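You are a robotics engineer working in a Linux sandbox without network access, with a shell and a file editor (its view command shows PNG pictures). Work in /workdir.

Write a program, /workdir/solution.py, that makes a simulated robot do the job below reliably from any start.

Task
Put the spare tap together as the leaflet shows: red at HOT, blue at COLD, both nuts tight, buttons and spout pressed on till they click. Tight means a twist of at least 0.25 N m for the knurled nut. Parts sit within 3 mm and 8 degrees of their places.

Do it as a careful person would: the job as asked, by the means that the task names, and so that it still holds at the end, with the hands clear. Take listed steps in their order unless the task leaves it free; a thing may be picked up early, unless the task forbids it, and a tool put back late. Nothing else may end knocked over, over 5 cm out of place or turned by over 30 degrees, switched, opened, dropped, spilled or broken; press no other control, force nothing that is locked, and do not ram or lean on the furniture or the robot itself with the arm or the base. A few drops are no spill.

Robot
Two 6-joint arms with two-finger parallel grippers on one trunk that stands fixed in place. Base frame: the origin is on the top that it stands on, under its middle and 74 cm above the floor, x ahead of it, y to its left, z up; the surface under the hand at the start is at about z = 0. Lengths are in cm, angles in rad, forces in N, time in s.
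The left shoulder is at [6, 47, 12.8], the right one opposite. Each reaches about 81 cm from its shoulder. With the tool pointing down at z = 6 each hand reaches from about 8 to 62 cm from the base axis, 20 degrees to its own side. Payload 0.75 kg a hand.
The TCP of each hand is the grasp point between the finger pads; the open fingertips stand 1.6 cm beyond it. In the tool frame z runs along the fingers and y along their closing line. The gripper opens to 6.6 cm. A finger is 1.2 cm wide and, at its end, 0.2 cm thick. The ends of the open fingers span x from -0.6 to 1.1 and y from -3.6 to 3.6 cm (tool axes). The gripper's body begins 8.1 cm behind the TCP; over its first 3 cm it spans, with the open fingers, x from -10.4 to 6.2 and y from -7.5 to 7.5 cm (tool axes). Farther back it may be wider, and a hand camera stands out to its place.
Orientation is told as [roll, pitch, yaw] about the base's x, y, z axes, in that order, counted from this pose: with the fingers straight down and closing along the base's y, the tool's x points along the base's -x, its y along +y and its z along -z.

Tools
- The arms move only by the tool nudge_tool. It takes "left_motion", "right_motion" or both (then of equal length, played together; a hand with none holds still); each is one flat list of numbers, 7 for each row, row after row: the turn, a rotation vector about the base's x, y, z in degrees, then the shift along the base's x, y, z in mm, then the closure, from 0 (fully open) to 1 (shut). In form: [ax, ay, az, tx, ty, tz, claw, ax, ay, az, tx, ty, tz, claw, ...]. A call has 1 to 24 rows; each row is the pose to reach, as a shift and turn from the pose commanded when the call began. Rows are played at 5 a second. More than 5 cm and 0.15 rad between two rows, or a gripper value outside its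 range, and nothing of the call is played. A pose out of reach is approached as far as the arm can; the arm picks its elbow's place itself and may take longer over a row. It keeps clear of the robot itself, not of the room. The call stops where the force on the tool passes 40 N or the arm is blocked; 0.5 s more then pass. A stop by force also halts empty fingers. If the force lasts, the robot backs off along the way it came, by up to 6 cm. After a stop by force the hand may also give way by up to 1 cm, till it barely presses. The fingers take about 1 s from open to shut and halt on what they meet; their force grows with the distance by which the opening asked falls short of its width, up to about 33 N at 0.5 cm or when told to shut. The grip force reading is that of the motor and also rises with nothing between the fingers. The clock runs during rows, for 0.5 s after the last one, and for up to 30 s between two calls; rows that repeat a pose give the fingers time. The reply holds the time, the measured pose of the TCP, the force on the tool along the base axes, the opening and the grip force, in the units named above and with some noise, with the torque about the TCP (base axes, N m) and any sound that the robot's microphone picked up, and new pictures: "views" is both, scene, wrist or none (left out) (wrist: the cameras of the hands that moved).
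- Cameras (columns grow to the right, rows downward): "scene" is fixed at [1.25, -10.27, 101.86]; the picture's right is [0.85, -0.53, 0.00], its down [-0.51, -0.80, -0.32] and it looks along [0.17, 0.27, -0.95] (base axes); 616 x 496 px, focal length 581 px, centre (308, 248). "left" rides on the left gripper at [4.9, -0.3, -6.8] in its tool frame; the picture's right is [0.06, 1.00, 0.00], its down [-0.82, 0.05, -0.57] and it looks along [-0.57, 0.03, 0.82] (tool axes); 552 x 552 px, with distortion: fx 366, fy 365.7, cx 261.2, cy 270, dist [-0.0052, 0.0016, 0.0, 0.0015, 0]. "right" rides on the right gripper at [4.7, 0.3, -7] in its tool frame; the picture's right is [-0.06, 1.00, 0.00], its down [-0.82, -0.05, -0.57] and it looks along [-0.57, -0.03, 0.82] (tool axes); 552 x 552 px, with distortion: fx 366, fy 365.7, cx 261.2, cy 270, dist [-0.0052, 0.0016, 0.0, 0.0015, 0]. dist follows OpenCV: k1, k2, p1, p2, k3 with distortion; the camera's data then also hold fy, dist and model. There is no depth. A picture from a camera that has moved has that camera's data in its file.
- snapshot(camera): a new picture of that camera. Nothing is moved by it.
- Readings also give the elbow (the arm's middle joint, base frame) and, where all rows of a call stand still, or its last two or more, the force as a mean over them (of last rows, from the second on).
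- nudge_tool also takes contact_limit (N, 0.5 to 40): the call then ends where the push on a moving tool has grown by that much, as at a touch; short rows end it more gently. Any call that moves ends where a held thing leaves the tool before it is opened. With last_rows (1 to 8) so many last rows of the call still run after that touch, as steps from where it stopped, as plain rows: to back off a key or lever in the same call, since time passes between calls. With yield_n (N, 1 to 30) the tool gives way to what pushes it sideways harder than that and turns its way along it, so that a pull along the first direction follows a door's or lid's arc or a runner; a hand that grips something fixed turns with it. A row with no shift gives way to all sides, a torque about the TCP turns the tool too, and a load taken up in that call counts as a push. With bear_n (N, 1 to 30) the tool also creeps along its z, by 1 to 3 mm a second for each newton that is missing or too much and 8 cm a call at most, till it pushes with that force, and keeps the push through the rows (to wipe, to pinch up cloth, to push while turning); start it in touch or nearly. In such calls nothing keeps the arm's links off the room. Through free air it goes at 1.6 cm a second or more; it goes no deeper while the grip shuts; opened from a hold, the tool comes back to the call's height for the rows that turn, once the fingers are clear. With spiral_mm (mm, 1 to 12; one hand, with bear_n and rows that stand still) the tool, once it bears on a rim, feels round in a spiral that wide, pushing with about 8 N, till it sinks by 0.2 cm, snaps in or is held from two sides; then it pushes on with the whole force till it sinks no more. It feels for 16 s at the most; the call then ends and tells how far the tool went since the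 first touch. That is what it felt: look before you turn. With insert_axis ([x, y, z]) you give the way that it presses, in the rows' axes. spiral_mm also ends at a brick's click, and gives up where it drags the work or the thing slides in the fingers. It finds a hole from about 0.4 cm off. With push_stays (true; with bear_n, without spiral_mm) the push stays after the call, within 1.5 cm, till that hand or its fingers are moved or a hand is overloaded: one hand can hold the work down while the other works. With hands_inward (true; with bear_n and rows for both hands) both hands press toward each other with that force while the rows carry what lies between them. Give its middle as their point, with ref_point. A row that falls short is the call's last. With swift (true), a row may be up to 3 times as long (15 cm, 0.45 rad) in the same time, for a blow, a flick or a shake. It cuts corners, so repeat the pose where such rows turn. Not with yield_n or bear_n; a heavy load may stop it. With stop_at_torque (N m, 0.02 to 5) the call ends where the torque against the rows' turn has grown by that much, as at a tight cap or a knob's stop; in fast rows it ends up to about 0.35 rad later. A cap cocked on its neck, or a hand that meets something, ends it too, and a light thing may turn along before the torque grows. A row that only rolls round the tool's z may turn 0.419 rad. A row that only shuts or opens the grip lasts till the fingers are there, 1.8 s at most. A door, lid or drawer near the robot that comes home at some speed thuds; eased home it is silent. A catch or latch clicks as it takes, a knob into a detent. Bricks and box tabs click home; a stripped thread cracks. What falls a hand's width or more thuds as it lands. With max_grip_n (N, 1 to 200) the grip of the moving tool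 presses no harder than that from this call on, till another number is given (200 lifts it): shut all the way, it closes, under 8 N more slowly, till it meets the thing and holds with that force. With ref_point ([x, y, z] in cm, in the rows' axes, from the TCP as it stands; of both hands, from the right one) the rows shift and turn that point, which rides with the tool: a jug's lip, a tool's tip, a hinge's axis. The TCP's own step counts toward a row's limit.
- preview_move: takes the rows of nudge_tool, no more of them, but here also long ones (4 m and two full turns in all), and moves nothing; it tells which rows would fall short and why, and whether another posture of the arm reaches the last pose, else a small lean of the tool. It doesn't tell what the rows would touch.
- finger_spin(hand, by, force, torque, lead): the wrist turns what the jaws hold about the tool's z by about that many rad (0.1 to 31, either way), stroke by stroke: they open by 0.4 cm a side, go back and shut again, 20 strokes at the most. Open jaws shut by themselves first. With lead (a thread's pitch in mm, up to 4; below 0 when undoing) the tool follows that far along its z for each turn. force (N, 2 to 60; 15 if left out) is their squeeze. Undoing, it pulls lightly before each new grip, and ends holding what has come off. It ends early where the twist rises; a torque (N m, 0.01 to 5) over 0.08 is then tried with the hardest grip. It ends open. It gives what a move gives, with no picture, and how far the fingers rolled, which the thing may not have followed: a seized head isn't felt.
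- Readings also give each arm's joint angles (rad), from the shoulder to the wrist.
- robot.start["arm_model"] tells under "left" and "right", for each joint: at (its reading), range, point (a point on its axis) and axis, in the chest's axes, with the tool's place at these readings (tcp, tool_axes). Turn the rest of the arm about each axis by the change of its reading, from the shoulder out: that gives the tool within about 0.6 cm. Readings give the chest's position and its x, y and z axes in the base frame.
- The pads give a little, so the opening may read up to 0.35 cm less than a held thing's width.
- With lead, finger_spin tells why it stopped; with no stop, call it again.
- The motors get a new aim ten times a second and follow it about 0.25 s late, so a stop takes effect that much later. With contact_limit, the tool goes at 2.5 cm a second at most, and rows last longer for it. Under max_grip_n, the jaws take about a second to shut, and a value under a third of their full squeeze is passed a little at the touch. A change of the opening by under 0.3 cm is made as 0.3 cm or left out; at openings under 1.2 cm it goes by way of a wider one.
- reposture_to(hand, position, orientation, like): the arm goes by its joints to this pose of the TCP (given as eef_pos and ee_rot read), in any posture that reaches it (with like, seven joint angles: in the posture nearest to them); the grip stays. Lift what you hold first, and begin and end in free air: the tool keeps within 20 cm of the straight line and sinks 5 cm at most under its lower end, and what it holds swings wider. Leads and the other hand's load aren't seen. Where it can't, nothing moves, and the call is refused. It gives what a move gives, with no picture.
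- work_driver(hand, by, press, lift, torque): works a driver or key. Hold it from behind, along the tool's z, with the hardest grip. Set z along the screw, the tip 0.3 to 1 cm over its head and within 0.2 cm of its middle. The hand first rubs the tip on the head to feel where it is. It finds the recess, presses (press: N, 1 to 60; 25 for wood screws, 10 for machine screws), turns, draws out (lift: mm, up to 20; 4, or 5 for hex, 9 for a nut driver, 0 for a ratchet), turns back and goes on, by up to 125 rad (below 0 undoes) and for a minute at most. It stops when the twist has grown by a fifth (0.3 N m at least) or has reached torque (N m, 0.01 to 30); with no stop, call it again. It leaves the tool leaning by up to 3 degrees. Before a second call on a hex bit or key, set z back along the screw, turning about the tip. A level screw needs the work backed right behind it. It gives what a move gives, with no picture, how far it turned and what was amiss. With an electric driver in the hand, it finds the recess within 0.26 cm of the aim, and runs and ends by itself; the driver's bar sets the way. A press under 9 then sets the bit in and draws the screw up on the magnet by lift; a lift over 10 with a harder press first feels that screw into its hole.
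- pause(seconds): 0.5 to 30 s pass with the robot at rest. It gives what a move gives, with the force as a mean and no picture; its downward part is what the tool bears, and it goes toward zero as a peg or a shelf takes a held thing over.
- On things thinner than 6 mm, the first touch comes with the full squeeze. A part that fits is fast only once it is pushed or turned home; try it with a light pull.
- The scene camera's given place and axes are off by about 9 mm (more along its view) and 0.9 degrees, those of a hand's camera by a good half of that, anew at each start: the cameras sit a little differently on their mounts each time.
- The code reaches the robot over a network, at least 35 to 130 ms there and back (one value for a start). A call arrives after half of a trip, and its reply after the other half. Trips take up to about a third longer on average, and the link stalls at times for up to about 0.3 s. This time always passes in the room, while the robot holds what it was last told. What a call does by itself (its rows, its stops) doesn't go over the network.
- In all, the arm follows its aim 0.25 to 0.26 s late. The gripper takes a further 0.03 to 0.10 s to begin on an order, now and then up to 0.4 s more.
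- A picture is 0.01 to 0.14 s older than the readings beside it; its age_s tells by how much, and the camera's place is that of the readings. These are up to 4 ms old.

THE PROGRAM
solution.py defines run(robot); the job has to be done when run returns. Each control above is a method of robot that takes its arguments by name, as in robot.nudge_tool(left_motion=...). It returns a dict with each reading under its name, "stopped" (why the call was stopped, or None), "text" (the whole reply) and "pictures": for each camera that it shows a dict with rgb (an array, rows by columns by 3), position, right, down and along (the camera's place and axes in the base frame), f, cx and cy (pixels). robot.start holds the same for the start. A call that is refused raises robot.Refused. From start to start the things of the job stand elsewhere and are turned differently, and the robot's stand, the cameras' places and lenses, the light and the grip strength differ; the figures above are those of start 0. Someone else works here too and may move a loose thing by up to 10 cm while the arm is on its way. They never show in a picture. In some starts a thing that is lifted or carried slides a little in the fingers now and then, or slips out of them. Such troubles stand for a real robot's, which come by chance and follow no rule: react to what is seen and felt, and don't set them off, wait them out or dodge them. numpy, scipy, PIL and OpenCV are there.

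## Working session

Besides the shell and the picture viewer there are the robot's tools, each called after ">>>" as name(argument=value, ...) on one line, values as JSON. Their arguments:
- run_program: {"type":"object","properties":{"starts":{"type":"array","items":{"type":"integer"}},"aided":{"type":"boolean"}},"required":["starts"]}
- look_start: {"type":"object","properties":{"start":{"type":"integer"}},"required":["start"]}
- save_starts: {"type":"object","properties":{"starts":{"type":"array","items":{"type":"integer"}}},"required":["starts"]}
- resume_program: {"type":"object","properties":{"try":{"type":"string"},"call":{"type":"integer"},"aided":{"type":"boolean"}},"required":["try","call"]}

Start 0 reads:
t: 0.0
left_eef_pos: [37.21, 31.78, 24.44]
left_ee_rot: [0.005, 0.007, -0.002]
left_force: [-0.3, -0.2, 0.2]
left_moment: [-0.01, -0.01, 0.0]
left_finger_gap: 6.6
left_finger_force: 0.0
left_joint angles: [0.454, -0.033, 0.0, 1.557, -0.002, 1.627, 0.452]
left_elbow: [10.49, 44.81, 42.99]
right_eef_pos: [28.98, -0.78, 24.12]
right_ee_rot: [-0.012, 0.005, 0.002]
right_force: [0.9, 0.7, 0.2]
right_moment: [-0.04, 0.0, 0.0]
right_finger_gap: 6.6
right_finger_force: 0.1
right_joint angles: [1.11, 0.819, 0.0, 0.225, 0.0, 2.112, 1.108]
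right_elbow: [17.6, -23.71, 29.0]
chest position: [0.0, 0.01, 12.81]
chest axes: [[1.0, 0.0, 0.0], [0.0, 1.0, 0.0], [0.0, 0.0, 1.0]]
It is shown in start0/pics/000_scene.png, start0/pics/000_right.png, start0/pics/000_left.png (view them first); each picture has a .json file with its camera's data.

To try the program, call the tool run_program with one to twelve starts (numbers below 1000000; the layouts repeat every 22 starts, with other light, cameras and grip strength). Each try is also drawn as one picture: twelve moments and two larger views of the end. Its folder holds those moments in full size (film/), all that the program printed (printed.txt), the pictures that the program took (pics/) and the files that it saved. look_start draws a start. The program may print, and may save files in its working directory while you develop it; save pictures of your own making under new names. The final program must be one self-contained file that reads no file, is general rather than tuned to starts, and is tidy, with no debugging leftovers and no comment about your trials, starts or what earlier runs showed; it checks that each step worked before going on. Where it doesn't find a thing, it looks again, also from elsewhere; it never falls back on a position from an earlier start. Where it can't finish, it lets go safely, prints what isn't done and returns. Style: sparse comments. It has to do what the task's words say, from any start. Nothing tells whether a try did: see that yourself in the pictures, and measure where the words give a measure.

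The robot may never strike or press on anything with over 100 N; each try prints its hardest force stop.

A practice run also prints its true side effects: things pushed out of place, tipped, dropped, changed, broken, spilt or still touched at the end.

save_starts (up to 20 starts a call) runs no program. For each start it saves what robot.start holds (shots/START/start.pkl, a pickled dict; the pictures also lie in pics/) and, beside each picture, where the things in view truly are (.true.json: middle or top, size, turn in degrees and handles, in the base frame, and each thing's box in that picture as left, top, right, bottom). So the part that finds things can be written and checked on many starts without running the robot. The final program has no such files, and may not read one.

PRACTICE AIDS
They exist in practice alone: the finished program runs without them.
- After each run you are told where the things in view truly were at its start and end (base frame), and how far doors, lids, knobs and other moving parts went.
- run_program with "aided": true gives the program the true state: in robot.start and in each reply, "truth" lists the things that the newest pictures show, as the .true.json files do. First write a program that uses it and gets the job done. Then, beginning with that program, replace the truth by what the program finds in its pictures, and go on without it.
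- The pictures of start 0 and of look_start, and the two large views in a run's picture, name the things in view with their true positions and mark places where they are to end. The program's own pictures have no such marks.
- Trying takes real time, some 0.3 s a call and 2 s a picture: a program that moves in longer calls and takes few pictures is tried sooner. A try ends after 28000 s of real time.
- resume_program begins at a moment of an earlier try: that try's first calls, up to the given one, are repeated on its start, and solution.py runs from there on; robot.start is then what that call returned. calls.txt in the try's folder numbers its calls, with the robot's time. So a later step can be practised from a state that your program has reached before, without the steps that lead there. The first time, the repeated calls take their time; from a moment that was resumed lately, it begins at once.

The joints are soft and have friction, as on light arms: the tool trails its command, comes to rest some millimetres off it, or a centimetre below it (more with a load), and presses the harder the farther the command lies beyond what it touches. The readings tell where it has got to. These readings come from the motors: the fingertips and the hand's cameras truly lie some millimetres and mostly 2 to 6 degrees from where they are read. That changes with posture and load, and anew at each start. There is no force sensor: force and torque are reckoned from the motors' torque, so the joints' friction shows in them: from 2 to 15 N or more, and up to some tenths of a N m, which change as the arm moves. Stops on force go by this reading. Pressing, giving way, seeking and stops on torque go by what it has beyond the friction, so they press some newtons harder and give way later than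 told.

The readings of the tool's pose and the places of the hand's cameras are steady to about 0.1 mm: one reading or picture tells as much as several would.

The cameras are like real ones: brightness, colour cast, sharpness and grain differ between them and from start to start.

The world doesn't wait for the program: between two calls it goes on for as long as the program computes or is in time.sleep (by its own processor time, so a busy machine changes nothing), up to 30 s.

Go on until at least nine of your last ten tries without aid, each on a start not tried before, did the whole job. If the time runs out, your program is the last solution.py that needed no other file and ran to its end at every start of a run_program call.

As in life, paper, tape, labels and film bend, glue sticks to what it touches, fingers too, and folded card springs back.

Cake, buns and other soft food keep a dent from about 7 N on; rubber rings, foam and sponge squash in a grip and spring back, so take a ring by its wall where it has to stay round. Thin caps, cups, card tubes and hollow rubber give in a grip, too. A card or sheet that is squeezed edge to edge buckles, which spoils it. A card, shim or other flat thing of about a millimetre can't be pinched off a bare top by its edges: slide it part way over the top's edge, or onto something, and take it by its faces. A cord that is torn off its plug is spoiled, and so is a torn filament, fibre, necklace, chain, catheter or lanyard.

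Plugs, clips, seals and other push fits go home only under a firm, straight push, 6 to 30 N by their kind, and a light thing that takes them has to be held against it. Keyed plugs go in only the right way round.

```bash
cd /workdir; ls -laR . | head -50; for f in start0/pics/*.json; do echo $f; cat $f; echo; done; nproc; free -g
```

```text
.:
total 16
drwxr-xr-x  4 agent agent 4096 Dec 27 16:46 .
drwxr-xr-x 22 root  root  4096 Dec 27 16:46 ..
drwxr-xr-x  2 agent agent 4096 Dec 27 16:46 pics
drwxr-xr-x  3 agent agent 4096 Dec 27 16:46 start0

./pics:
total 8
drwxr-xr-x 2 agent agent 4096 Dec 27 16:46 .
drwxr-xr-x 4 agent agent 4096 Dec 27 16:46 ..

./start0:
total 12
drwxr-xr-x 3 agent agent 4096 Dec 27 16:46 .
drwxr-xr-x 4 agent agent 4096 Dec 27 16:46 ..
drwxr-xr-x 2 agent agent 4096 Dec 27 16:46 pics

./start0/pics:
total 1264
drwxr-xr-x 2 agent agent   4096 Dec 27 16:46 .
drwxr-xr-x 3 agent agent   4096 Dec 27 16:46 ..
-rw-r--r-- 1 agent agent    269 Jan  1  1970 000_left.json
-rw-r--r-- 1 agent agent 410050 Jan  1  1970 000_left.png
-rw-r--r-- 1 agent agent    272 Jan  1  1970 000_right.json
-rw-r--r-- 1 agent agent 346426 Jan  1  1970 000_right.png
-rw-r--r-- 1 agent agent    195 Jan  1  1970 000_scene.json
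-rw-r--r-- 1 agent agent 510636 Jan  1  1970 000_scene.png
start0/pics/000_left.json
{"position": [32.32, 31.45, 31.25], "right": [-0.0585, 0.9983, 0.0043], "down": [0.8207, 0.0456, 0.5694], "along": [0.5683, 0.0368, -0.822], "f": 366.0, "cx": 261.2, "cy": 270.0, "fy": 365.7, "dist": [-0.0052, 0.0016, 0.0, 0.0015, 0], "model": "radial", "age_s": 0.088}
start0/pics/000_right.json
{"position": [24.26, -0.42, 31.04], "right": [0.0583, 0.9982, -0.0127], "down": [0.8199, -0.0407, 0.5711], "along": [0.5696, -0.0438, -0.8208], "f": 366.0, "cx": 261.2, "cy": 270.0, "fy": 365.7, "dist": [-0.0052, 0.0016, 0.0, 0.0015, 0], "model": "radial", "age_s": 0.092}
start0/pics/000_scene.json
{"position": [1.25, -10.27, 101.86], "right": [0.8453, -0.5343, 0.0], "down": [-0.5059, -0.8003, -0.3218], "along": [0.1719, 0.272, -0.9468], "f": 581.1, "cx": 308.0, "cy": 248.0, "age_s": 0.116}
2
               total        used        free      shared  buff/cache   available
Mem:               3           0           3           0           0           3
Swap:              0           0           0
```

View /workdir/start0/pics/000_scene.png

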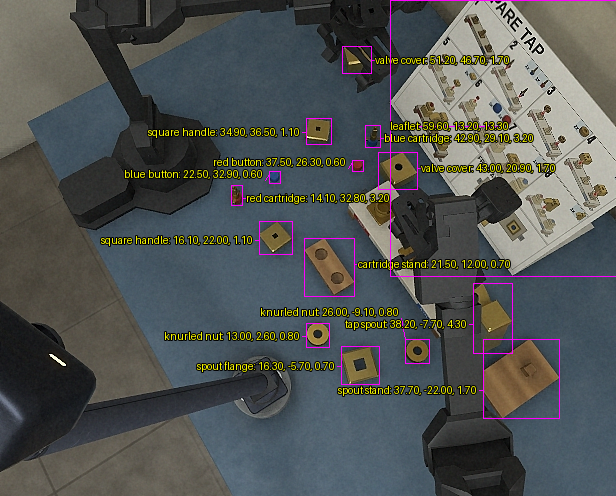

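View /workdir/start0/pics/000_right.png

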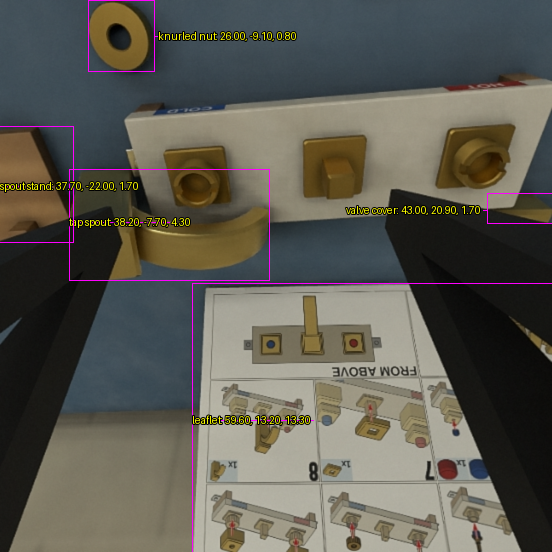

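View /workdir/start0/pics/000_left.png

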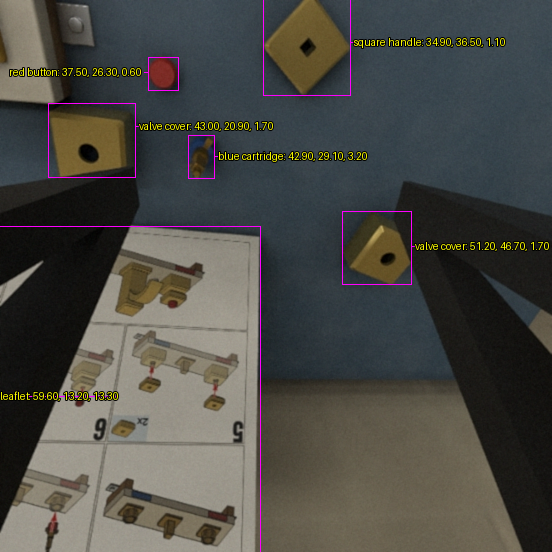

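>>> save_starts(starts=[0,1,2,3,4,5,6,7,8,9,10,11,12,13,14,15,16,17,18,19])

```text
shots/0: start.pkl, pics/000_scene.true.json, pics/000_right.true.json, pics/000_left.true.json
shots/1: start.pkl, pics/000_scene.true.json, pics/000_right.true.json, pics/000_left.true.json
shots/2: start.pkl, pics/000_scene.true.json, pics/000_right.true.json, pics/000_left.true.json
shots/3: start.pkl, pics/000_scene.true.json, pics/000_right.true.json, pics/000_left.true.json
shots/4: start.pkl, pics/000_scene.true.json, pics/000_right.true.json, pics/000_left.true.json
shots/5: start.pkl, pics/000_scene.true.json, pics/000_right.true.json, pics/000_left.true.json
shots/6: start.pkl, pics/000_scene.true.json, pics/000_right.true.json, pics/000_left.true.json
shots/7: start.pkl, pics/000_scene.true.json, pics/000_right.true.json, pics/000_left.true.json
shots/8: start.pkl, pics/000_scene.true.json, pics/000_right.true.json, pics/000_left.true.json
shots/9: start.pkl, pics/000_scene.true.json, pics/000_right.true.json, pics/000_left.true.json
shots/10: start.pkl, pics/000_scene.true.json, pics/000_right.true.json, pics/000_left.true.json
shots/11: start.pkl, pics/000_scene.true.json, pics/000_right.true.json, pics/000_left.true.json
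shots/12: start.pkl, pics/000_scene.true.json, pics/000_right.true.json, pics/000_left.true.json
shots/13: start.pkl, pics/000_scene.true.json, pics/000_right.true.json, pics/000_left.true.json
shots/14: start.pkl, pics/000_scene.true.json, pics/000_right.true.json, pics/000_left.true.json
shots/15: start.pkl, pics/000_scene.true.json, pics/000_right.true.json, pics/000_left.true.json
shots/16: start.pkl, pics/000_scene.true.json, pics/000_right.true.json, pics/000_left.true.json
shots/17: start.pkl, pics/000_scene.true.json, pics/000_right.true.json, pics/000_left.true.json
shots/18: start.pkl, pics/000_scene.true.json, pics/000_right.true.json, pics/000_left.true.json
shots/19: start.pkl, pics/000_scene.true.json, pics/000_right.true.json, pics/000_left.true.json
```

```bash
cd /workdir; ls shots/0 shots/0/pics; cat shots/0/pics/000_scene.true.json; echo; python3 -c "
import pickle
d=pickle.load(open('shots/0/start.pkl','rb'))
for k,v in d.items():
    if k=='pictures':
        for c,p in v.items(): print(c,{a:(b.shape if hasattr(b,'shape') and b.size>20 else b) for a,b in p.items()})
    else: print(k,repr(v)[:2500])
"; python3 -V; pip list 2>/dev/null
```

```text
shots/0:
pics
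start.pkl

shots/0/pics:
000_left.json
000_left.png
000_left.true.json
000_right.json
000_right.png
000_right.true.json
000_scene.json
000_scene.png
000_scene.true.json
{"time_s": 0.0, "things": [{"name": "red cartridge", "centre": [14.1, 32.8, 3.2], "size": [2.9, 2.1, 6.3], "yaw": 42.0, "tilt": 0, "foot_top_z": [0.0, 6.3], "box": [231, 185, 242, 205]}, {"name": "valve cover", "centre": [43.0, 20.9, 1.7], "size": [5.2, 5.2, 3.3], "yaw": -93.0, "tilt": 0, "foot_top_z": [0.0, 3.3], "box": [378, 152, 417, 189]}, {"name": "square handle", "centre": [16.1, 22.0, 1.1], "size": [4.4, 4.4, 2.1], "yaw": 5.0, "tilt": 0, "foot_top_z": [0.0, 2.1], "box": [259, 221, 292, 254]}, {"name": "blue cartridge", "centre": [42.9, 29.1, 3.2], "size": [2.9, 2.1, 6.3], "yaw": -32.0, "tilt": 0, "foot_top_z": [0.0, 6.3], "box": [365, 125, 380, 147]}, {"name": "valve cover", "centre": [51.2, 46.7, 1.7], "size": [5.2, 5.2, 3.3], "yaw": -111.0, "tilt": 0, "foot_top_z": [0.0, 3.3], "box": [342, 46, 371, 73]}, {"name": "square handle", "centre": [34.9, 36.5, 1.1], "size": [4.4, 4.4, 2.1], "yaw": 139.0, "tilt": 0, "foot_top_z": [0.0, 2.1], "box": [306, 118, 331, 144]}, {"name": "spout flange", "centre": [16.3, -5.7, 0.7], "size": [5.4, 5.4, 1.4], "yaw": 72.0, "tilt": 0, "foot_top_z": [0.0, 1.4], "box": [341, 346, 379, 384]}, {"name": "knurled nut", "centre": [13.0, 2.6, 0.8], "size": [4.0, 4.0, 1.6], "yaw": 42.0, "tilt": 0, "foot_top_z": [0.0, 1.6], "box": [306, 323, 329, 347]}, {"name": "red button", "centre": [37.5, 26.3, 0.6], "size": [2.0, 2.0, 1.2], "yaw": 93.0, "tilt": 0, "foot_top_z": [0.0, 1.2], "box": [352, 160, 363, 171]}, {"name": "knurled nut", "centre": [26.0, -9.1, 0.8], "size": [4.0, 4.0, 1.6], "yaw": 59.0, "tilt": 0, "foot_top_z": [0.0, 1.6], "box": [405, 339, 429, 363]}, {"name": "blue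 button", "centre": [22.5, 32.9, 0.6], "size": [2.0, 2.0, 1.2], "yaw": 128.0, "tilt": 0, "foot_top_z": [0.0, 1.2], "box": [269, 171, 280, 183]}, {"name": "tap spout", "centre": [38.2, -7.7, 4.3], "size": [4.4, 14.4, 10.7], "yaw": 172.0, "tilt": 16, "foot_top_z": [-2.7, 11.4], "box": [473, 283, 512, 353]}, {"name": "cartridge stand", "centre": [21.5, 12.0, 0.7], "size": [10.0, 4.4, 1.4], "yaw": -90.0, "tilt": 0, "foot_top_z": [0.0, 1.4], "box": [304, 238, 354, 296]}, {"name": "leaflet", "centre": [59.6, 13.2, 13.3], "size": [42.0, 19.3, 26.5], "yaw": -93.0, "tilt": 0, "foot_top_z": [0.0, 26.5], "box": [390, 0, 616, 276]}, {"name": "spout stand", "centre": [37.7, -22.0, 1.7], "size": [8.0, 12.5, 3.3], "yaw": -90.0, "tilt": 0, "foot_top_z": [0.0, 3.3], "box": [483, 339, 559, 418]}]}
stopped None
text 't: 0.0\nleft_eef_pos: [37.21, 31.78, 24.44]\nleft_ee_rot: [0.005, 0.007, -0.002]\nleft_force: [-0.3, -0.2, 0.2]\nleft_moment: [-0.01, -0.01, 0.0]\nleft_finger_gap: 6.6\nleft_finger_force: 0.0\nleft_joint angles: [0.454, -0.033, 0.0, 1.557, -0.002, 1.627, 0.452]\nleft_elbow: [10.49, 44.81, 42.99]\nright_eef_pos: [28.98, -0.78, 24.12]\nright_ee_rot: [-0.012, 0.005, 0.002]\nright_force: [0.9, 0.7, 0.2]\nright_moment: [-0.04, 0.0, 0.0]\nright_finger_gap: 6.6\nright_finger_force: 0.1\nright_joint angles: [1.11, 0.819, 0.0, 0.225, 0.0, 2.112, 1.108]\nright_elbow: [17.6, -23.71, 29.0]\nchest position: [0.0, 0.01, 12.81]\nchest axes: [[1.0, 0.0, 0.0], [0.0, 1.0, 0.0], [0.0, 0.0, 1.0]]'
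t 0.0
left_eef_pos [37.21, 31.78, 24.44]
left_ee_rot [0.005, 0.007, -0.002]
left_force [-0.3, -0.2, 0.2]
left_moment [-0.01, -0.01, 0.0]
left_finger_gap 6.6
left_finger_force 0.0
left_joint angles [0.454, -0.033, 0.0, 1.557, -0.002, 1.627, 0.452]
left_elbow [10.49, 44.81, 42.99]
right_eef_pos [28.98, -0.78, 24.12]
right_ee_rot [-0.012, 0.005, 0.002]
right_force [0.9, 0.7, 0.2]
right_moment [-0.04, 0.0, 0.0]
right_finger_gap 6.6
right_finger_force 0.1
right_joint angles [1.11, 0.819, 0.0, 0.225, 0.0, 2.112, 1.108]
right_elbow [17.6, -23.71, 29.0]
chest position [0.0, 0.01, 12.81]
chest axes [[1.0, 0.0, 0.0], [0.0, 1.0, 0.0], [0.0, 0.0, 1.0]]
scene {'position': array([  1.25, -10.27, 101.86]), 'right': array([ 0.8453, -0.5343,  0.    ]), 'down': array([-0.5059, -0.8003, -0.3218]), 'along': array([ 0.1719,  0.272 , -0.9468]), 'f': 581.1, 'cx': 308.0, 'cy': 248.0, 'age_s': 0.116, 'rgb': (496, 616, 3)}
right {'position': array([24.26, -0.42, 31.04]), 'right': array([ 0.0583,  0.9982, -0.0127]), 'down': array([ 0.8199, -0.0407,  0.5711]), 'along': array([ 0.5696, -0.0438, -0.8208]), 'f': 366.0, 'cx': 261.2, 'cy': 270.0, 'fy': 365.7, 'dist': array([-0.0052,  0.0016,  0.    ,  0.0015,  0.    ]), 'model': 'radial', 'age_s': 0.092, 'rgb': (552, 552, 3)}
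left {'position': array([32.32, 31.45, 31.25]), 'right': array([-0.0585,  0.9983,  0.0043]), 'down': array([0.8207, 0.0456, 0.5694]), 'along': array([ 0.5683,  0.0368, -0.822 ]), 'f': 366.0, 'cx': 261.2, 'cy': 270.0, 'fy': 365.7, 'dist': array([-0.0052,  0.0016,  0.    ,  0.0015,  0.    ]), 'model': 'radial', 'age_s': 0.088, 'rgb': (552, 552, 3)}
arm_model {'left': {'at': [0.45396, -0.03316, 0.0, 1.55701, -0.00105, 1.62717, 0.45169], 'range': [[-3.05433, 3.05433], [-1.81514, 1.22173], [0.0, 0.0], [0.03491, 3.10669], [-3.05433, 3.05433], [-1.8326, 2.19911], [-3.05433, 3.05433]], 'point': [[6.0, 47.0, -4.8], [6.0, 47.0, 0.0], [6.0, 47.0, 0.0], [10.45, 44.83, 30.18], [28.41, 36.06, 31.12], [37.39, 31.68, 31.59], [37.3, 31.74, 21.12]], 'axis': [[0.0, 0.0, -1.0], [0.4385, 0.8987, 0.0], [0.0, 0.0, 0.0], [0.4385, 0.8987, 0.0], [-0.8977, 0.4381, -0.0469], [0.4385, 0.8987, 0.001], [0.0081, -0.0051, 1.0]], 'slides': [False, False, False, False, False, False, False], 'tcp': [37.23, 31.79, 11.62], 'tool_axes': [[-1.0, 0.0015, 0.0073], [0.0015, 1.0, 0.0051], [-0.0073, 0.0051, -1.0]]}, 'right': {'at': [1.10933, 0.81821, 0.0, 0.2248, 0.00087, 2.11167, 1.10759], 'range': [[-3.05433, 3.05433], [-1.81514, 1.22173], [0.0, 0.0], [0.03491, 3.10669], [-3.05433, 3.05433], [-1.8326, 2.19911], [-3.05433, 3.05433]], 'point': [[6.0, -47.0, -4.8], [6.0, -47.0, 0.0], [6.0, -47.0, 0.0], [17.56, -23.75, 16.16], [25.26, -8.28, 26.23], [29.1, -0.54, 31.27], [29.04, -0.66, 20.79]], 'axis': [[0.0, 0.0, 1.0], [-0.8954, 0.4453, 0.0], [0.0, 0.0, 0.0], [-0.8954, 0.4453, 0.0], [0.3847, 0.7736, 0.5035], [-0.8956, 0.4449, 0.0007], [-0.0065, -0.0114, -0.9999]], 'slides': [False, False, False, False, False, False, False], 'tcp': [28.98, -0.77, 11.3], 'tool_axes': [[-1.0, -0.0013, 0.0057], [-0.0014, 0.9999, -0.0114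], [-0.0057, -0.0114, -0.9999]]}}
Python 3.13.15
```

>>> save_starts(starts=[20,21,22,23,24,25,26,27,28,29,30,31,32,33,34,35,36,37,38,39])

```text
shots/20: start.pkl, pics/000_scene.true.json, pics/000_right.true.json, pics/000_left.true.json
shots/21: start.pkl, pics/000_scene.true.json, pics/000_right.true.json, pics/000_left.true.json
shots/22: start.pkl, pics/000_scene.true.json, pics/000_right.true.json, pics/000_left.true.json
shots/23: start.pkl, pics/000_scene.true.json, pics/000_right.true.json, pics/000_left.true.json
shots/24: start.pkl, pics/000_scene.true.json, pics/000_right.true.json, pics/000_left.true.json
shots/25: start.pkl, pics/000_scene.true.json, pics/000_right.true.json, pics/000_left.true.json
shots/26: start.pkl, pics/000_scene.true.json, pics/000_right.true.json, pics/000_left.true.json
shots/27: start.pkl, pics/000_scene.true.json, pics/000_right.true.json, pics/000_left.true.json
shots/28: start.pkl, pics/000_scene.true.json, pics/000_right.true.json, pics/000_left.true.json
shots/29: start.pkl, pics/000_scene.true.json, pics/000_right.true.json, pics/000_left.true.json
shots/30: start.pkl, pics/000_scene.true.json, pics/000_right.true.json, pics/000_left.true.json
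shots/31: start.pkl, pics/000_scene.true.json, pics/000_right.true.json, pics/000_left.true.json
shots/32: start.pkl, pics/000_scene.true.json, pics/000_right.true.json, pics/000_left.true.json
shots/33: start.pkl, pics/000_scene.true.json, pics/000_right.true.json, pics/000_left.true.json
shots/34: start.pkl, pics/000_scene.true.json, pics/000_right.true.json, pics/000_left.true.json
shots/35: start.pkl, pics/000_scene.true.json, pics/000_right.true.json, pics/000_left.true.json
shots/36: start.pkl, pics/000_scene.true.json, pics/000_right.true.json, pics/000_left.true.json
shots/37: start.pkl, pics/000_scene.true.json, pics/000_right.true.json, pics/000_left.true.json
shots/38: start.pkl, pics/000_scene.true.json, pics/000_right.true.json, pics/000_left.true.json
shots/39: start.pkl, pics/000_scene.true.json, pics/000_right.true.json, pics/000_left.true.json
```

```bash
cd /workdir; which gcc g++ cc clang; python3 -c "
import numpy, scipy, cv2, PIL; print(numpy.__version__, scipy.__version__, cv2.__version__, PIL.__version__)
for m in ['torch','sklearn','numba','matplotlib','mujoco','jax','skimage']:
    try: __import__(m); print(m,'ok')
    except Exception as e: print(m,'no')
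"; python3 -c "
import cv2,numpy as np
ims=[cv2.imread(f'shots/{i}/pics/000_scene.png') for i in range(1,7)]
cv2.imwrite('pics/m1.png',np.vstack([np.hstack(ims[:3]),np.hstack(ims[3:])]))
"; cat shots/0/pics/000_right.true.json
```

```text
2.3.5 1.16.1 4.12.0 12.3.0
torch no
sklearn no
numba no
matplotlib no
mujoco ok
jax no
skimage no
{"time_s": 0.0, "things": [{"name": "red cartridge", "centre": [14.1, 32.8, 3.2], "size": [2.9, 2.1, 6.3], "yaw": 42.0, "tilt": 0, "foot_top_z": [0.0, 6.3]}, {"name": "valve cover", "centre": [43.0, 20.9, 1.7], "size": [5.2, 5.2, 3.3], "yaw": -93.0, "tilt": 0, "foot_top_z": [0.0, 3.3], "box": [487, 193, 553, 223]}, {"name": "square handle", "centre": [16.1, 22.0, 1.1], "size": [4.4, 4.4, 2.1], "yaw": 5.0, "tilt": 0, "foot_top_z": [0.0, 2.1]}, {"name": "blue cartridge", "centre": [42.9, 29.1, 3.2], "size": [2.9, 2.1, 6.3], "yaw": -32.0, "tilt": 0, "foot_top_z": [0.0, 6.3]}, {"name": "valve cover", "centre": [51.2, 46.7, 1.7], "size": [5.2, 5.2, 3.3], "yaw": -111.0, "tilt": 0, "foot_top_z": [0.0, 3.3]}, {"name": "square handle", "centre": [34.9, 36.5, 1.1], "size": [4.4, 4.4, 2.1], "yaw": 139.0, "tilt": 0, "foot_top_z": [0.0, 2.1]}, {"name": "spout flange", "centre": [16.3, -5.7, 0.7], "size": [5.4, 5.4, 1.4], "yaw": 72.0, "tilt": 0, "foot_top_z": [0.0, 1.4]}, {"name": "knurled nut", "centre": [13.0, 2.6, 0.8], "size": [4.0, 4.0, 1.6], "yaw": 42.0, "tilt": 0, "foot_top_z": [0.0, 1.6]}, {"name": "red button", "centre": [37.5, 26.3, 0.6], "size": [2.0, 2.0, 1.2], "yaw": 93.0, "tilt": 0, "foot_top_z": [0.0, 1.2]}, {"name": "knurled nut", "centre": [26.0, -9.1, 0.8], "size": [4.0, 4.0, 1.6], "yaw": 59.0, "tilt": 0, "foot_top_z": [0.0, 1.6], "box": [88, 0, 154, 71]}, {"name": "blue button", "centre": [22.5, 32.9, 0.6], "size": [2.0, 2.0, 1.2], "yaw":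 128.0, "tilt": 0, "foot_top_z": [0.0, 1.2]}, {"name": "tap spout", "centre": [38.2, -7.7, 4.3], "size": [4.4, 14.4, 10.7], "yaw": 172.0, "tilt": 16, "foot_top_z": [-2.7, 11.4], "box": [69, 169, 269, 280]}, {"name": "cartridge stand", "centre": [21.5, 12.0, 0.7], "size": [10.0, 4.4, 1.4], "yaw": -90.0, "tilt": 0, "foot_top_z": [0.0, 1.4]}, {"name": "leaflet", "centre": [59.6, 13.2, 13.3], "size": [42.0, 19.3, 26.5], "yaw": -93.0, "tilt": 0, "foot_top_z": [0.0, 26.5], "box": [192, 283, 555, 563]}, {"name": "spout stand", "centre": [37.7, -22.0, 1.7], "size": [8.0, 12.5, 3.3], "yaw": -90.0, "tilt": 0, "foot_top_z": [0.0, 3.3], "box": [-30, 126, 73, 242]}]}which: no gcc in (/usr/local/sbin:/usr/local/bin:/usr/sbin:/usr/bin:/sbin:/bin)
which: no g++ in (/usr/local/sbin:/usr/local/bin:/usr/sbin:/usr/bin:/sbin:/bin)
which: no cc in (/usr/local/sbin:/usr/local/bin:/usr/sbin:/usr/bin:/sbin:/bin)
which: no clang in (/usr/local/sbin:/usr/local/bin:/usr/sbin:/usr/bin:/sbin:/bin)
```

View /workdir/pics/m1.png

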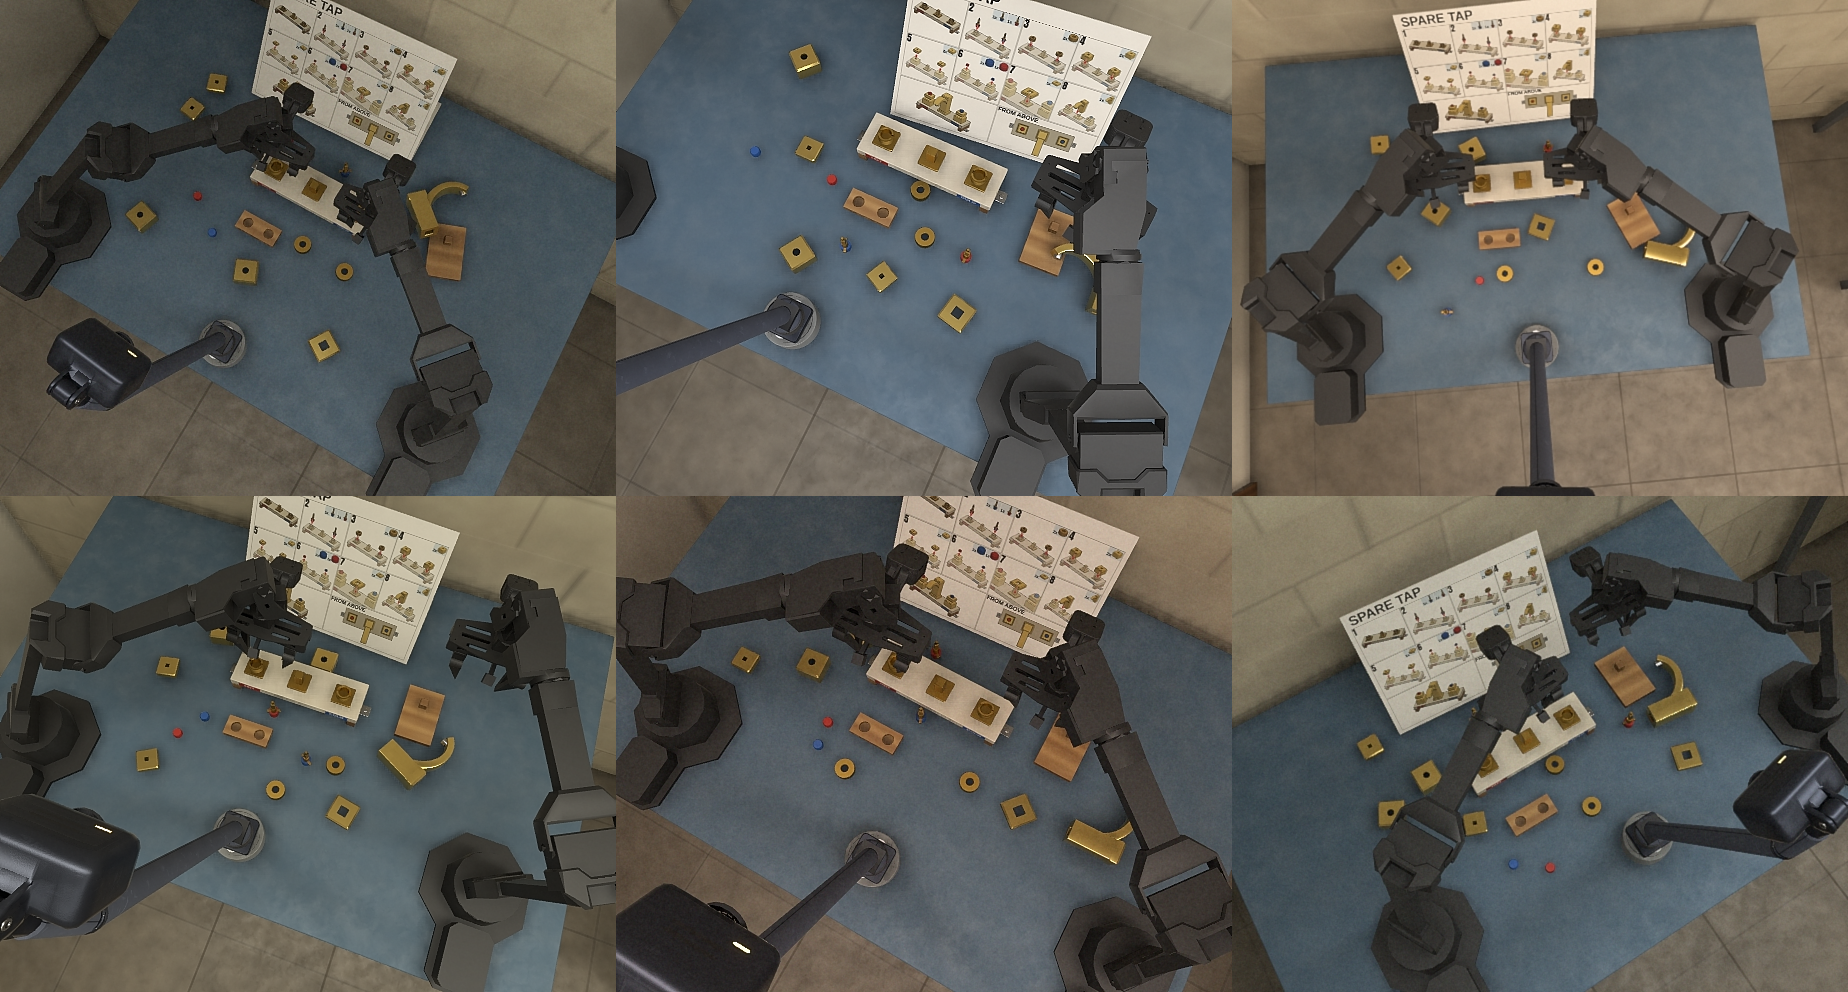

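```bash
cd /workdir; python3 -c "
import json,pickle,collections
D=collections.defaultdict(list)
for i in range(40):
    seen={}
    for c in ['scene','left','right']:
        for t in json.load(open(f'shots/{i}/pics/000_{c}.true.json'))['things']:
            seen[(t['name'],tuple(t['centre']))]=t
    for t in seen.values(): D[t['name']].append((i,t))
for n,l in D.items():
    import numpy as np
    c=np.array([t['centre'] for i,t in l])
    print(n,len(l),'min',c.min(0),'max',c.max(0),set(tuple(t['size']) for i,t in l),set(t['tilt'] for i,t in l), set(k for i,t in l for k in t))
for n in ['tap spout','spout stand','cartridge stand','leaflet']:
    print(n,[(i,t['centre'][:2],t['yaw']) for i,t in D[n] if i<26])
"

```

```text
red cartridge 40 min [  9.8 -24.2   3.2] max [49.4 32.8  3.2] {(2.9, 2.1, 6.3)} {0} {'yaw', 'tilt', 'foot_top_z', 'centre', 'size', 'box', 'name'}
valve cover 79 min [11.8 -7.1  1.7] max [65.  49.5  1.7] {(5.2, 5.2, 3.3)} {0} {'yaw', 'tilt', 'foot_top_z', 'centre', 'size', 'box', 'name'}
square handle 77 min [ -1.  -11.3   1.1] max [56.3 53.1  1.1] {(4.4, 4.4, 2.1)} {0} {'yaw', 'tilt', 'foot_top_z', 'centre', 'size', 'name'}
blue cartridge 39 min [  9.8 -14.3   3.2] max [51.7 30.1  3.2] {(2.9, 2.1, 6.3)} {0} {'yaw', 'tilt', 'foot_top_z', 'centre', 'size', 'box', 'name'}
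spout flange 40 min [  8.7 -34.3   0.7] max [47.8  9.9  0.7] {(5.4, 5.4, 1.4)} {0} {'yaw', 'tilt', 'foot_top_z', 'centre', 'size', 'box', 'name'}
knurled nut 80 min [  6.7 -28.6   0.8] max [35.8 15.4  0.8] {(4.0, 4.0, 1.6)} {0} {'yaw', 'tilt', 'foot_top_z', 'centre', 'size', 'box', 'name'}
red button 39 min [5.3 6.8 0.6] max [37.5 28.1  0.6] {(2.0, 2.0, 1.2)} {0} {'yaw', 'tilt', 'foot_top_z', 'centre', 'size', 'name'}
blue button 39 min [0.8 9.2 0.6] max [41.6 37.9  0.6] {(2.0, 2.0, 1.2)} {0} {'yaw', 'tilt', 'foot_top_z', 'centre', 'size', 'name'}
tap spout 40 min [ 23.6 -45.8   2.1] max [51.1 -7.7  6.5] {(4.4, 14.4, 10.7)} {4, 102, 16, 84, 89} {'yaw', 'tilt', 'foot_top_z', 'centre', 'size', 'box', 'name'}
cartridge stand 38 min [16.5 -3.   0.7] max [26.5 17.   0.7] {(10.0, 4.4, 1.4)} {0} {'yaw', 'tilt', 'foot_top_z', 'centre', 'size', 'box', 'name'}
leaflet 40 min [ 54.1 -17.2  13.3] max [65.6 21.2 13.3] {(42.0, 19.3, 26.5)} {0} {'yaw', 'tilt', 'foot_top_z', 'centre', 'size', 'box', 'name'}
spout stand 40 min [ 27.6 -42.5   1.7] max [ 49.7 -17.    1.7] {(8.0, 12.5, 3.3)} {0} {'yaw', 'tilt', 'foot_top_z', 'centre', 'size', 'box', 'name'}
tap spout [(0, [38.2, -7.7], 172.0), (1, [51.1, -27.2], -135.0), (2, [30.7, -45.8], -102.0), (3, [23.8, -34.7], 72.0), (4, [29.1, -29.0], 59.0), (5, [27.8, -34.7], 91.0), (6, [25.6, -21.8], 83.0), (7, [27.6, -35.9], -78.0), (8, [38.7, -41.0], -168.0), (9, [45.0, -12.3], 20.0), (10, [28.3, -42.2], 102.0), (11, [32.7, -39.9], 126.0), (12, [41.5, -26.5], -127.0), (13, [40.4, -31.8], -159.0), (14, [30.1, -8.5], 93.0), (15, [47.1, -23.2], -119.0), (16, [43.8, -28.1], 58.0), (17, [23.6, -34.7], 15.0), (18, [43.2, -40.2], 101.0), (19, [31.6, -32.7], 128.0), (20, [36.3, -22.6], 116.0), (21, [38.3, -36.1], -62.0), (22, [38.2, -7.7], 172.0), (23,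 [51.1, -27.2], -135.0), (24, [30.7, -45.8], -102.0), (25, [23.8, -34.7], 72.0)]
spout stand [(0, [37.7, -22.0], -90.0), (1, [42.9, -32.5], -70.0), (2, [35.5, -37.4], -87.0), (3, [28.5, -26.3], -66.0), (4, [37.7, -27.0], -90.0), (5, [37.7, -22.0], -90.0), (6, [32.8, -17.0], -90.0), (7, [28.7, -29.0], -76.0), (8, [46.0, -42.5], -103.0), (9, [42.7, -17.0], -90.0), (10, [28.9, -33.8], -95.0), (11, [32.4, -33.5], -115.0), (12, [48.4, -20.9], -102.0), (13, [37.8, -21.7], -91.0), (14, [37.7, -22.0], -90.0), (15, [49.7, -24.8], -119.0), (16, [42.8, -32.0], -90.0), (17, [33.8, -35.4], -93.0), (18, [45.8, -33.4], -108.0), (19, [27.6, -25.8], -78.0), (20, [42.8, -17.0], -90.0), (21, [31.3, -31.7], -63.0), (22, [37.7, -22.0], -90.0), (23, [42.9, -32.6], -70.0), (24, [35.5, -37.4], -87.0), (25, [28.5, -26.3], -66.0)]
cartridge stand [(0, [21.5, 12.0], -90.0), (1, [26.5, 7.0], -90.0), (3, [26.5, 7.0], -90.0), (4, [21.5, 7.0], -90.0), (5, [21.5, 12.0], -90.0), (6, [16.5, 17.0], -90.0), (7, [16.5, 7.0], -90.0), (8, [21.5, -3.0], -90.0), (9, [26.5, 17.0], -90.0), (10, [16.5, 2.0], -90.0), (11, [21.5, 2.0], -90.0), (12, [26.5, 17.0], -90.0), (13, [21.5, 12.0], -90.0), (14, [21.5, 12.0], -90.0), (15, [26.5, 12.0], -90.0), (16, [26.5, 2.0], -90.0), (17, [21.5, 2.0], -90.0), (18, [21.5, 2.0], -90.0), (19, [26.5, 12.0], -90.0), (20, [26.5, 17.0], -90.0), (21, [16.5, 7.0], -90.0), (22, [21.5, 12.0], -90.0), (23, [26.5, 7.0], -90.0), (25, [26.5, 7.0], -90.0)]
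leaflet [(0, [59.6, 13.2], -93.0), (1, [65.6, 5.6], -88.0), (2, [58.6, -17.1], -84.0), (3, [65.5, 2.1], -88.0), (4, [60.0, -0.5], -94.0), (5, [60.4, 6.0], -87.0), (6, [55.3, 10.4], -93.0), (7, [54.1, 1.1], -85.0), (8, [58.5, -3.4], -91.0), (9, [65.4, 21.2], -91.0), (10, [55.7, -0.7], -90.0), (11, [59.2, 5.4], -94.0), (12, [65.5, 16.2], -89.0), (13, [60.6, 10.0], -92.0), (14, [56.5, 15.1], -99.0), (15, [64.6, 5.4], -91.0), (16, [64.5, -6.9], -90.0), (17, [61.5, -8.6], -90.0), (18, [59.5, 6.2], -91.0), (19, [63.7, -0.6], -89.0), (20, [65.4, 10.6], -90.0), (21, [54.2, 7.0], -89.0), (22, [59.6, 13.2], -93.0), (23, [65.6, 5.6], -88.0), (24, [58.6, -17.2], -84.0), (25, [65.5, 2.1], -88.0)]
```

>>> look_start(start=2)

```text
t: 0.0
left_eef_pos: [30.01, 47.06, 32.24]
left_ee_rot: [0.0, 0.007, 0.0]
left_force: [0.1, 0.7, -0.6]
left_moment: [-0.01, -0.03, 0.01]
left_finger_gap: 6.59
left_finger_force: 0.0
left_joint angles: [-0.003, -0.339, 0.0, 1.599, 0.0, 1.89, -0.003]
left_elbow: [1.6, 46.99, 43.08]
right_eef_pos: [27.91, -37.03, 32.71]
right_ee_rot: [-0.003, 0.005, 0.002]
right_force: [-1.1, -0.2, 0.3]
right_moment: [-0.02, 0.0, 0.03]
right_finger_gap: 6.59
right_finger_force: 0.1
right_joint angles: [0.428, -0.335, 0.0, 1.581, 0.0, 1.902, 0.426]
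right_elbow: [2.11, -48.8, 43.12]
chest position: [-0.02, -0.0, 12.79]
chest axes: [[1.0, 0.0004, 0.0], [-0.0004, 1.0, 0.0], [0.0, 0.0, 1.0]]
pictures: runs/003_start2/pics/000_scene.png, runs/003_start2/pics/000_right.png, runs/003_start2/pics/000_left.png
```

View /workdir/runs/003_start2/pics/000_scene.png

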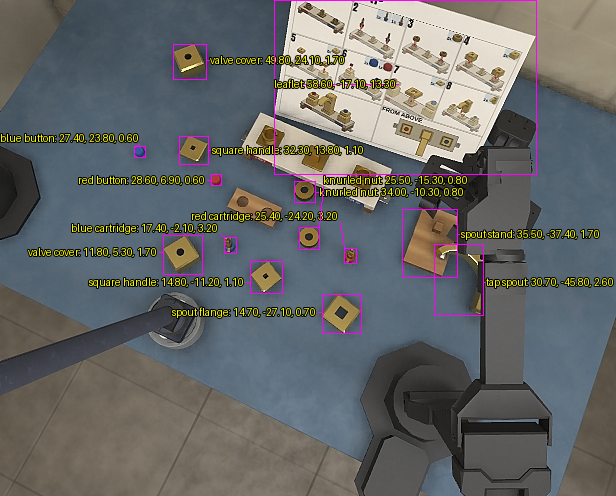

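```bash
cd /workdir; python3 -c "
import json,pickle,numpy as np
for i in range(24):
    d=pickle.load(open(f'shots/{i}/start.pkl','rb'))
    t=[t for t in json.load(open(f'shots/{i}/pics/000_scene.true.json'))['things'] if t['name']=='tap spout']
    p=d['pictures']
    print(i,d['left_eef_pos'],d['right_eef_pos'],p['scene']['position'],p['scene']['f'],p['scene']['rgb'].shape[:2],p['left']['f'],p['left']['cx'],p['left']['rgb'].shape[:2],d['arm_model']['left']['point'][0],[(x['centre'][2],x['tilt']) for x in t])
"; ls runs runs/*
```

```text
0 [37.21, 31.78, 24.44] [28.98, -0.78, 24.12] [  1.25 -10.27 101.86] 581.1 (496, 616) 366.0 261.2 (552, 552) [6.0, 47.0, -4.8] [(4.3, 16)]
1 [34.99, 5.77, 24.16] [31.35, -16.48, 24.36] [ -6.49 -26.15 146.76] 662.5 (496, 616) 366.0 261.2 (552, 552) [6.0, 47.0, -4.8] [(3.0, 102)]
2 [30.01, 47.06, 32.24] [27.91, -37.03, 32.71] [ -4.14 -28.2  110.79] 573.7 (496, 616) 366.0 261.2 (552, 552) [6.0, 47.0, -4.8] [(2.6, 89)]
3 [32.27, 14.69, 28.69] [33.24, -12.15, 24.26] [  7.83  -2.79 115.56] 466.0 (496, 616) 366.0 261.2 (552, 552) [6.0, 47.0, -4.8] [(2.1, 89)]
4 [28.81, 3.28, 24.13] [35.03, -31.99, 27.82] [ -8.26 -16.27 100.12] 497.7 (496, 616) 366.0 261.2 (552, 552) [6.0, 47.0, -4.8] [(2.1, 89)]
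5 [26.7, 11.47, 29.36] [32.67, -13.72, 24.33] [ -0.7  -10.56 106.04] 543.1 (496, 616) 366.0 261.2 (552, 552) [6.0, 47.0, -4.8] [(2.1, 89)]
6 [26.32, 12.33, 29.2] [33.65, -11.03, 24.22] [-15.87  34.37 137.12] 681.4 (496, 616) 366.0 261.2 (552, 552) [6.0, 47.0, -4.8] [(2.1, 89)]
7 [28.85, 2.93, 24.14] [34.68, -40.69, 31.37] [ -8.11  -7.32 107.05] 606.4 (496, 616) 366.0 261.2 (552, 552) [6.0, 47.0, -4.8] [(2.8, 89)]
8 [28.84, 3.0, 24.17] [36.72, -32.19, 24.41] [  0.25 -39.81 102.77] 590.1 (496, 616) 366.0 261.2 (552, 552) [6.0, 47.0, -4.8] [(3.1, 89)]
9 [34.57, 8.09, 24.16] [29.48, -19.58, 26.37] [-10.87  -3.99 140.17] 681.4 (496, 616) 366.0 261.2 (552, 552) [6.0, 47.0, -4.8] [(2.6, 89)]
10 [33.76, 10.82, 24.29] [30.96, -17.21, 28.59] [-14.2    3.03 105.25] 655.7 (496, 616) 366.0 261.2 (552, 552) [6.0, 47.0, -4.8] [(2.1, 89)]
11 [34.36, 8.68, 24.27] [32.19, -14.86, 27.02] [-15.66   4.98 104.69] 681.4 (496, 616) 366.0 261.2 (552, 552) [6.0, 47.0, -4.8] [(2.1, 89)]
12 [33.04, 25.74, 28.07] [34.13, -9.63, 24.29] [  7.72  -1.72 114.9 ] 537.0 (496, 616) 366.0 261.2 (552, 552) [6.0, 47.0, -4.8] [(2.7, 89)]
13 [32.94, 13.11, 24.24] [32.44, -14.27, 24.31] [-11.89 -23.68 146.12] 681.4 (496, 616) 366.0 261.2 (552, 552) [6.0, 47.0, -4.8] [(2.1, 89)]
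14 [31.2, 16.83, 27.1] [26.75, -11.15, 29.4] [-17.73 -15.41 138.9 ] 681.4 (496, 616) 366.0 261.2 (552, 552) [6.0, 47.0, -4.8] [(2.1, 89)]
15 [30.73, 17.7, 24.32] [26.71, -11.24, 29.0] [ -9.43  -0.17 140.56] 681.4 (496, 616) 366.0 261.2 (552, 552) [6.0, 47.0, -4.8] [(6.5, 4)]
16 [35.17, 4.82, 24.1] [31.65, -27.45, 31.69] [  1.3  -27.75 104.87] 582.7 (496, 616) 366.0 261.2 (552, 552) [6.0, 47.0, -4.8] [(2.8, 89)]
17 [28.99, 1.62, 24.1] [28.37, -21.29, 30.27] [  6.17  -6.97 106.39] 488.0 (496, 616) 366.0 261.2 (552, 552) [6.0, 47.0, -4.8] [(2.1, 89)]
18 [34.58, 7.74, 24.14] [32.09, -26.94, 27.98] [-23.2   -6.44 146.11] 681.4 (496, 616) 366.0 261.2 (552, 552) [6.0, 47.0, -4.8] [(2.1, 89)]
19 [31.36, 16.56, 24.36] [34.54, -7.92, 24.24] [  7.55 -21.56 112.07] 562.5 (496, 616) 366.0 261.2 (552, 552) [6.0, 47.0, -4.8] [(2.1, 89)]
20 [34.01, 10.09, 24.19] [32.78, -13.41, 24.29] [  5.61  12.03 112.51] 481.3 (496, 616) 366.0 261.2 (552, 552) [6.0, 47.0, -4.8] [(2.1, 89)]
21 [33.97, 10.25, 24.26] [30.55, -17.87, 24.34] [-26.08  73.07 118.54] 681.4 (496, 616) 366.0 261.2 (552, 552) [6.0, 47.0, -4.8] [(2.7, 84)]
22 [37.06, 29.88, 24.4] [39.56, -46.94, 20.45] [ -7.16  16.77 115.52] 486.9 (496, 616) 366.0 261.2 (552, 552) [6.0, 47.0, -4.8] [(4.3, 16)]
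23 [33.53, 11.53, 24.25] [39.82, -28.38, 24.38] [ -5.6   37.47 144.67] 681.4 (496, 616) 366.0 261.2 (552, 552) [6.0, 47.0, -4.8] [(3.0, 102)]
runs:
003_start2

runs/003_start2:
pics
```

```bash
mkdir -p /workdir/dev; cd /workdir; cat > dev/explib.py <<'EOF'
import numpy as np, os, pickle, time
from scipy.spatial.transform import Rotation as Rot
R0 = np.diag([-1., 1, -1])
def rpy(r): return Rot.from_euler('xyz', r).as_matrix() @ R0
def Rz(d): return Rot.from_euler('z', d, degrees=True).as_matrix()
def Ry(d): return Rot.from_euler('y', d, degrees=True).as_matrix()
def Rx(d): return Rot.from_euler('x', d, degrees=True).as_matrix()
class Arm:
    def __init__(s, robot, h):
        s.r, s.h = robot, h
        s.last = robot.start
        s.p = np.array(robot.start[h+'_eef_pos']); s.R = rpy(robot.start[h+'_ee_rot']); s.claw = 0
    def go(s, p, R=None, claw=None, step=4.0, views='none', hold=1, **kw):
        p = np.array(p, float); R = s.R if R is None else R
        claw = s.claw if claw is None else claw
        rv = Rot.from_matrix(R @ s.R.T).as_rotvec(); d = p - s.p
        n = int(max(1, np.ceil(np.linalg.norm(d)/step), np.ceil(np.linalg.norm(rv)/0.14)))
        if n + hold > 24:
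            s.go(s.p + d/2, Rot.from_rotvec(rv/2).as_matrix() @ s.R, claw, step, 'none', 0, **kw)
            return s.go(p, R, claw, step, views, hold, **kw)
        rows = []
        for i in list(range(1, n+1)) + [n]*hold:
            rows += list(np.degrees(rv)*i/n) + list(d*10*i/n) + [claw]
        o = s.r.nudge_tool(**{s.h+'_motion': [float(x) for x in rows]}, views=views, **kw)
        s.p, s.R, s.claw, s.last = p, R, claw, o
        e = Rot.from_matrix(rpy(o[s.h+'_ee_rot']) @ R.T).as_rotvec()
        print(s.h, 'cmd', p.round(2), 'err', (np.array(o[s.h+'_eef_pos'])-p).round(2), np.degrees(e).round(1), 'F', o[s.h+'_force'], o['stopped'])
        return o
    def cam_at(s, target, dist, yaw, pitch):
        """camera looks at target from dist; pitch 0 = tool straight down"""
        R = Rz(yaw) @ Ry(-pitch) @ R0
        along = R @ np.array([-0.57, 0, 0.82]); c = np.array(target) - along*dist
        return s.go(c - R @ np.array([4.8, 0, -6.9]), R, views='wrist', hold=2)
EOF
cat dev/explib.py > solution.py; cat >> solution.py <<'EOF'
def run(robot):
    print(os.getcwd(), os.listdir('.'), [m for m in dir(robot) if not m.startswith('_')])
    L, R = Arm(robot,'left'), Arm(robot,'right')
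    o = R.go([25,-40,30])
    print(o['text']); print(o.keys())
    c = np.array([59.6,13.2,13.3]); up = np.array([19.3*.95,0,26.5]); up/=np.linalg.norm(up)
    L.go([35,20,26])
    L.cam_at(c, 32, -3, 19)
    for v in (8,0,-8):
        for u in (13,0,-13):
            L.cam_at(c+up*v+[u*.05,u,0], 15, -3, 19)
    L.go([35,20,26],R0)
    o = robot.snapshot(camera='scene'); print(o.keys(), o['text'])
EOF
```

```text
(no output)
```

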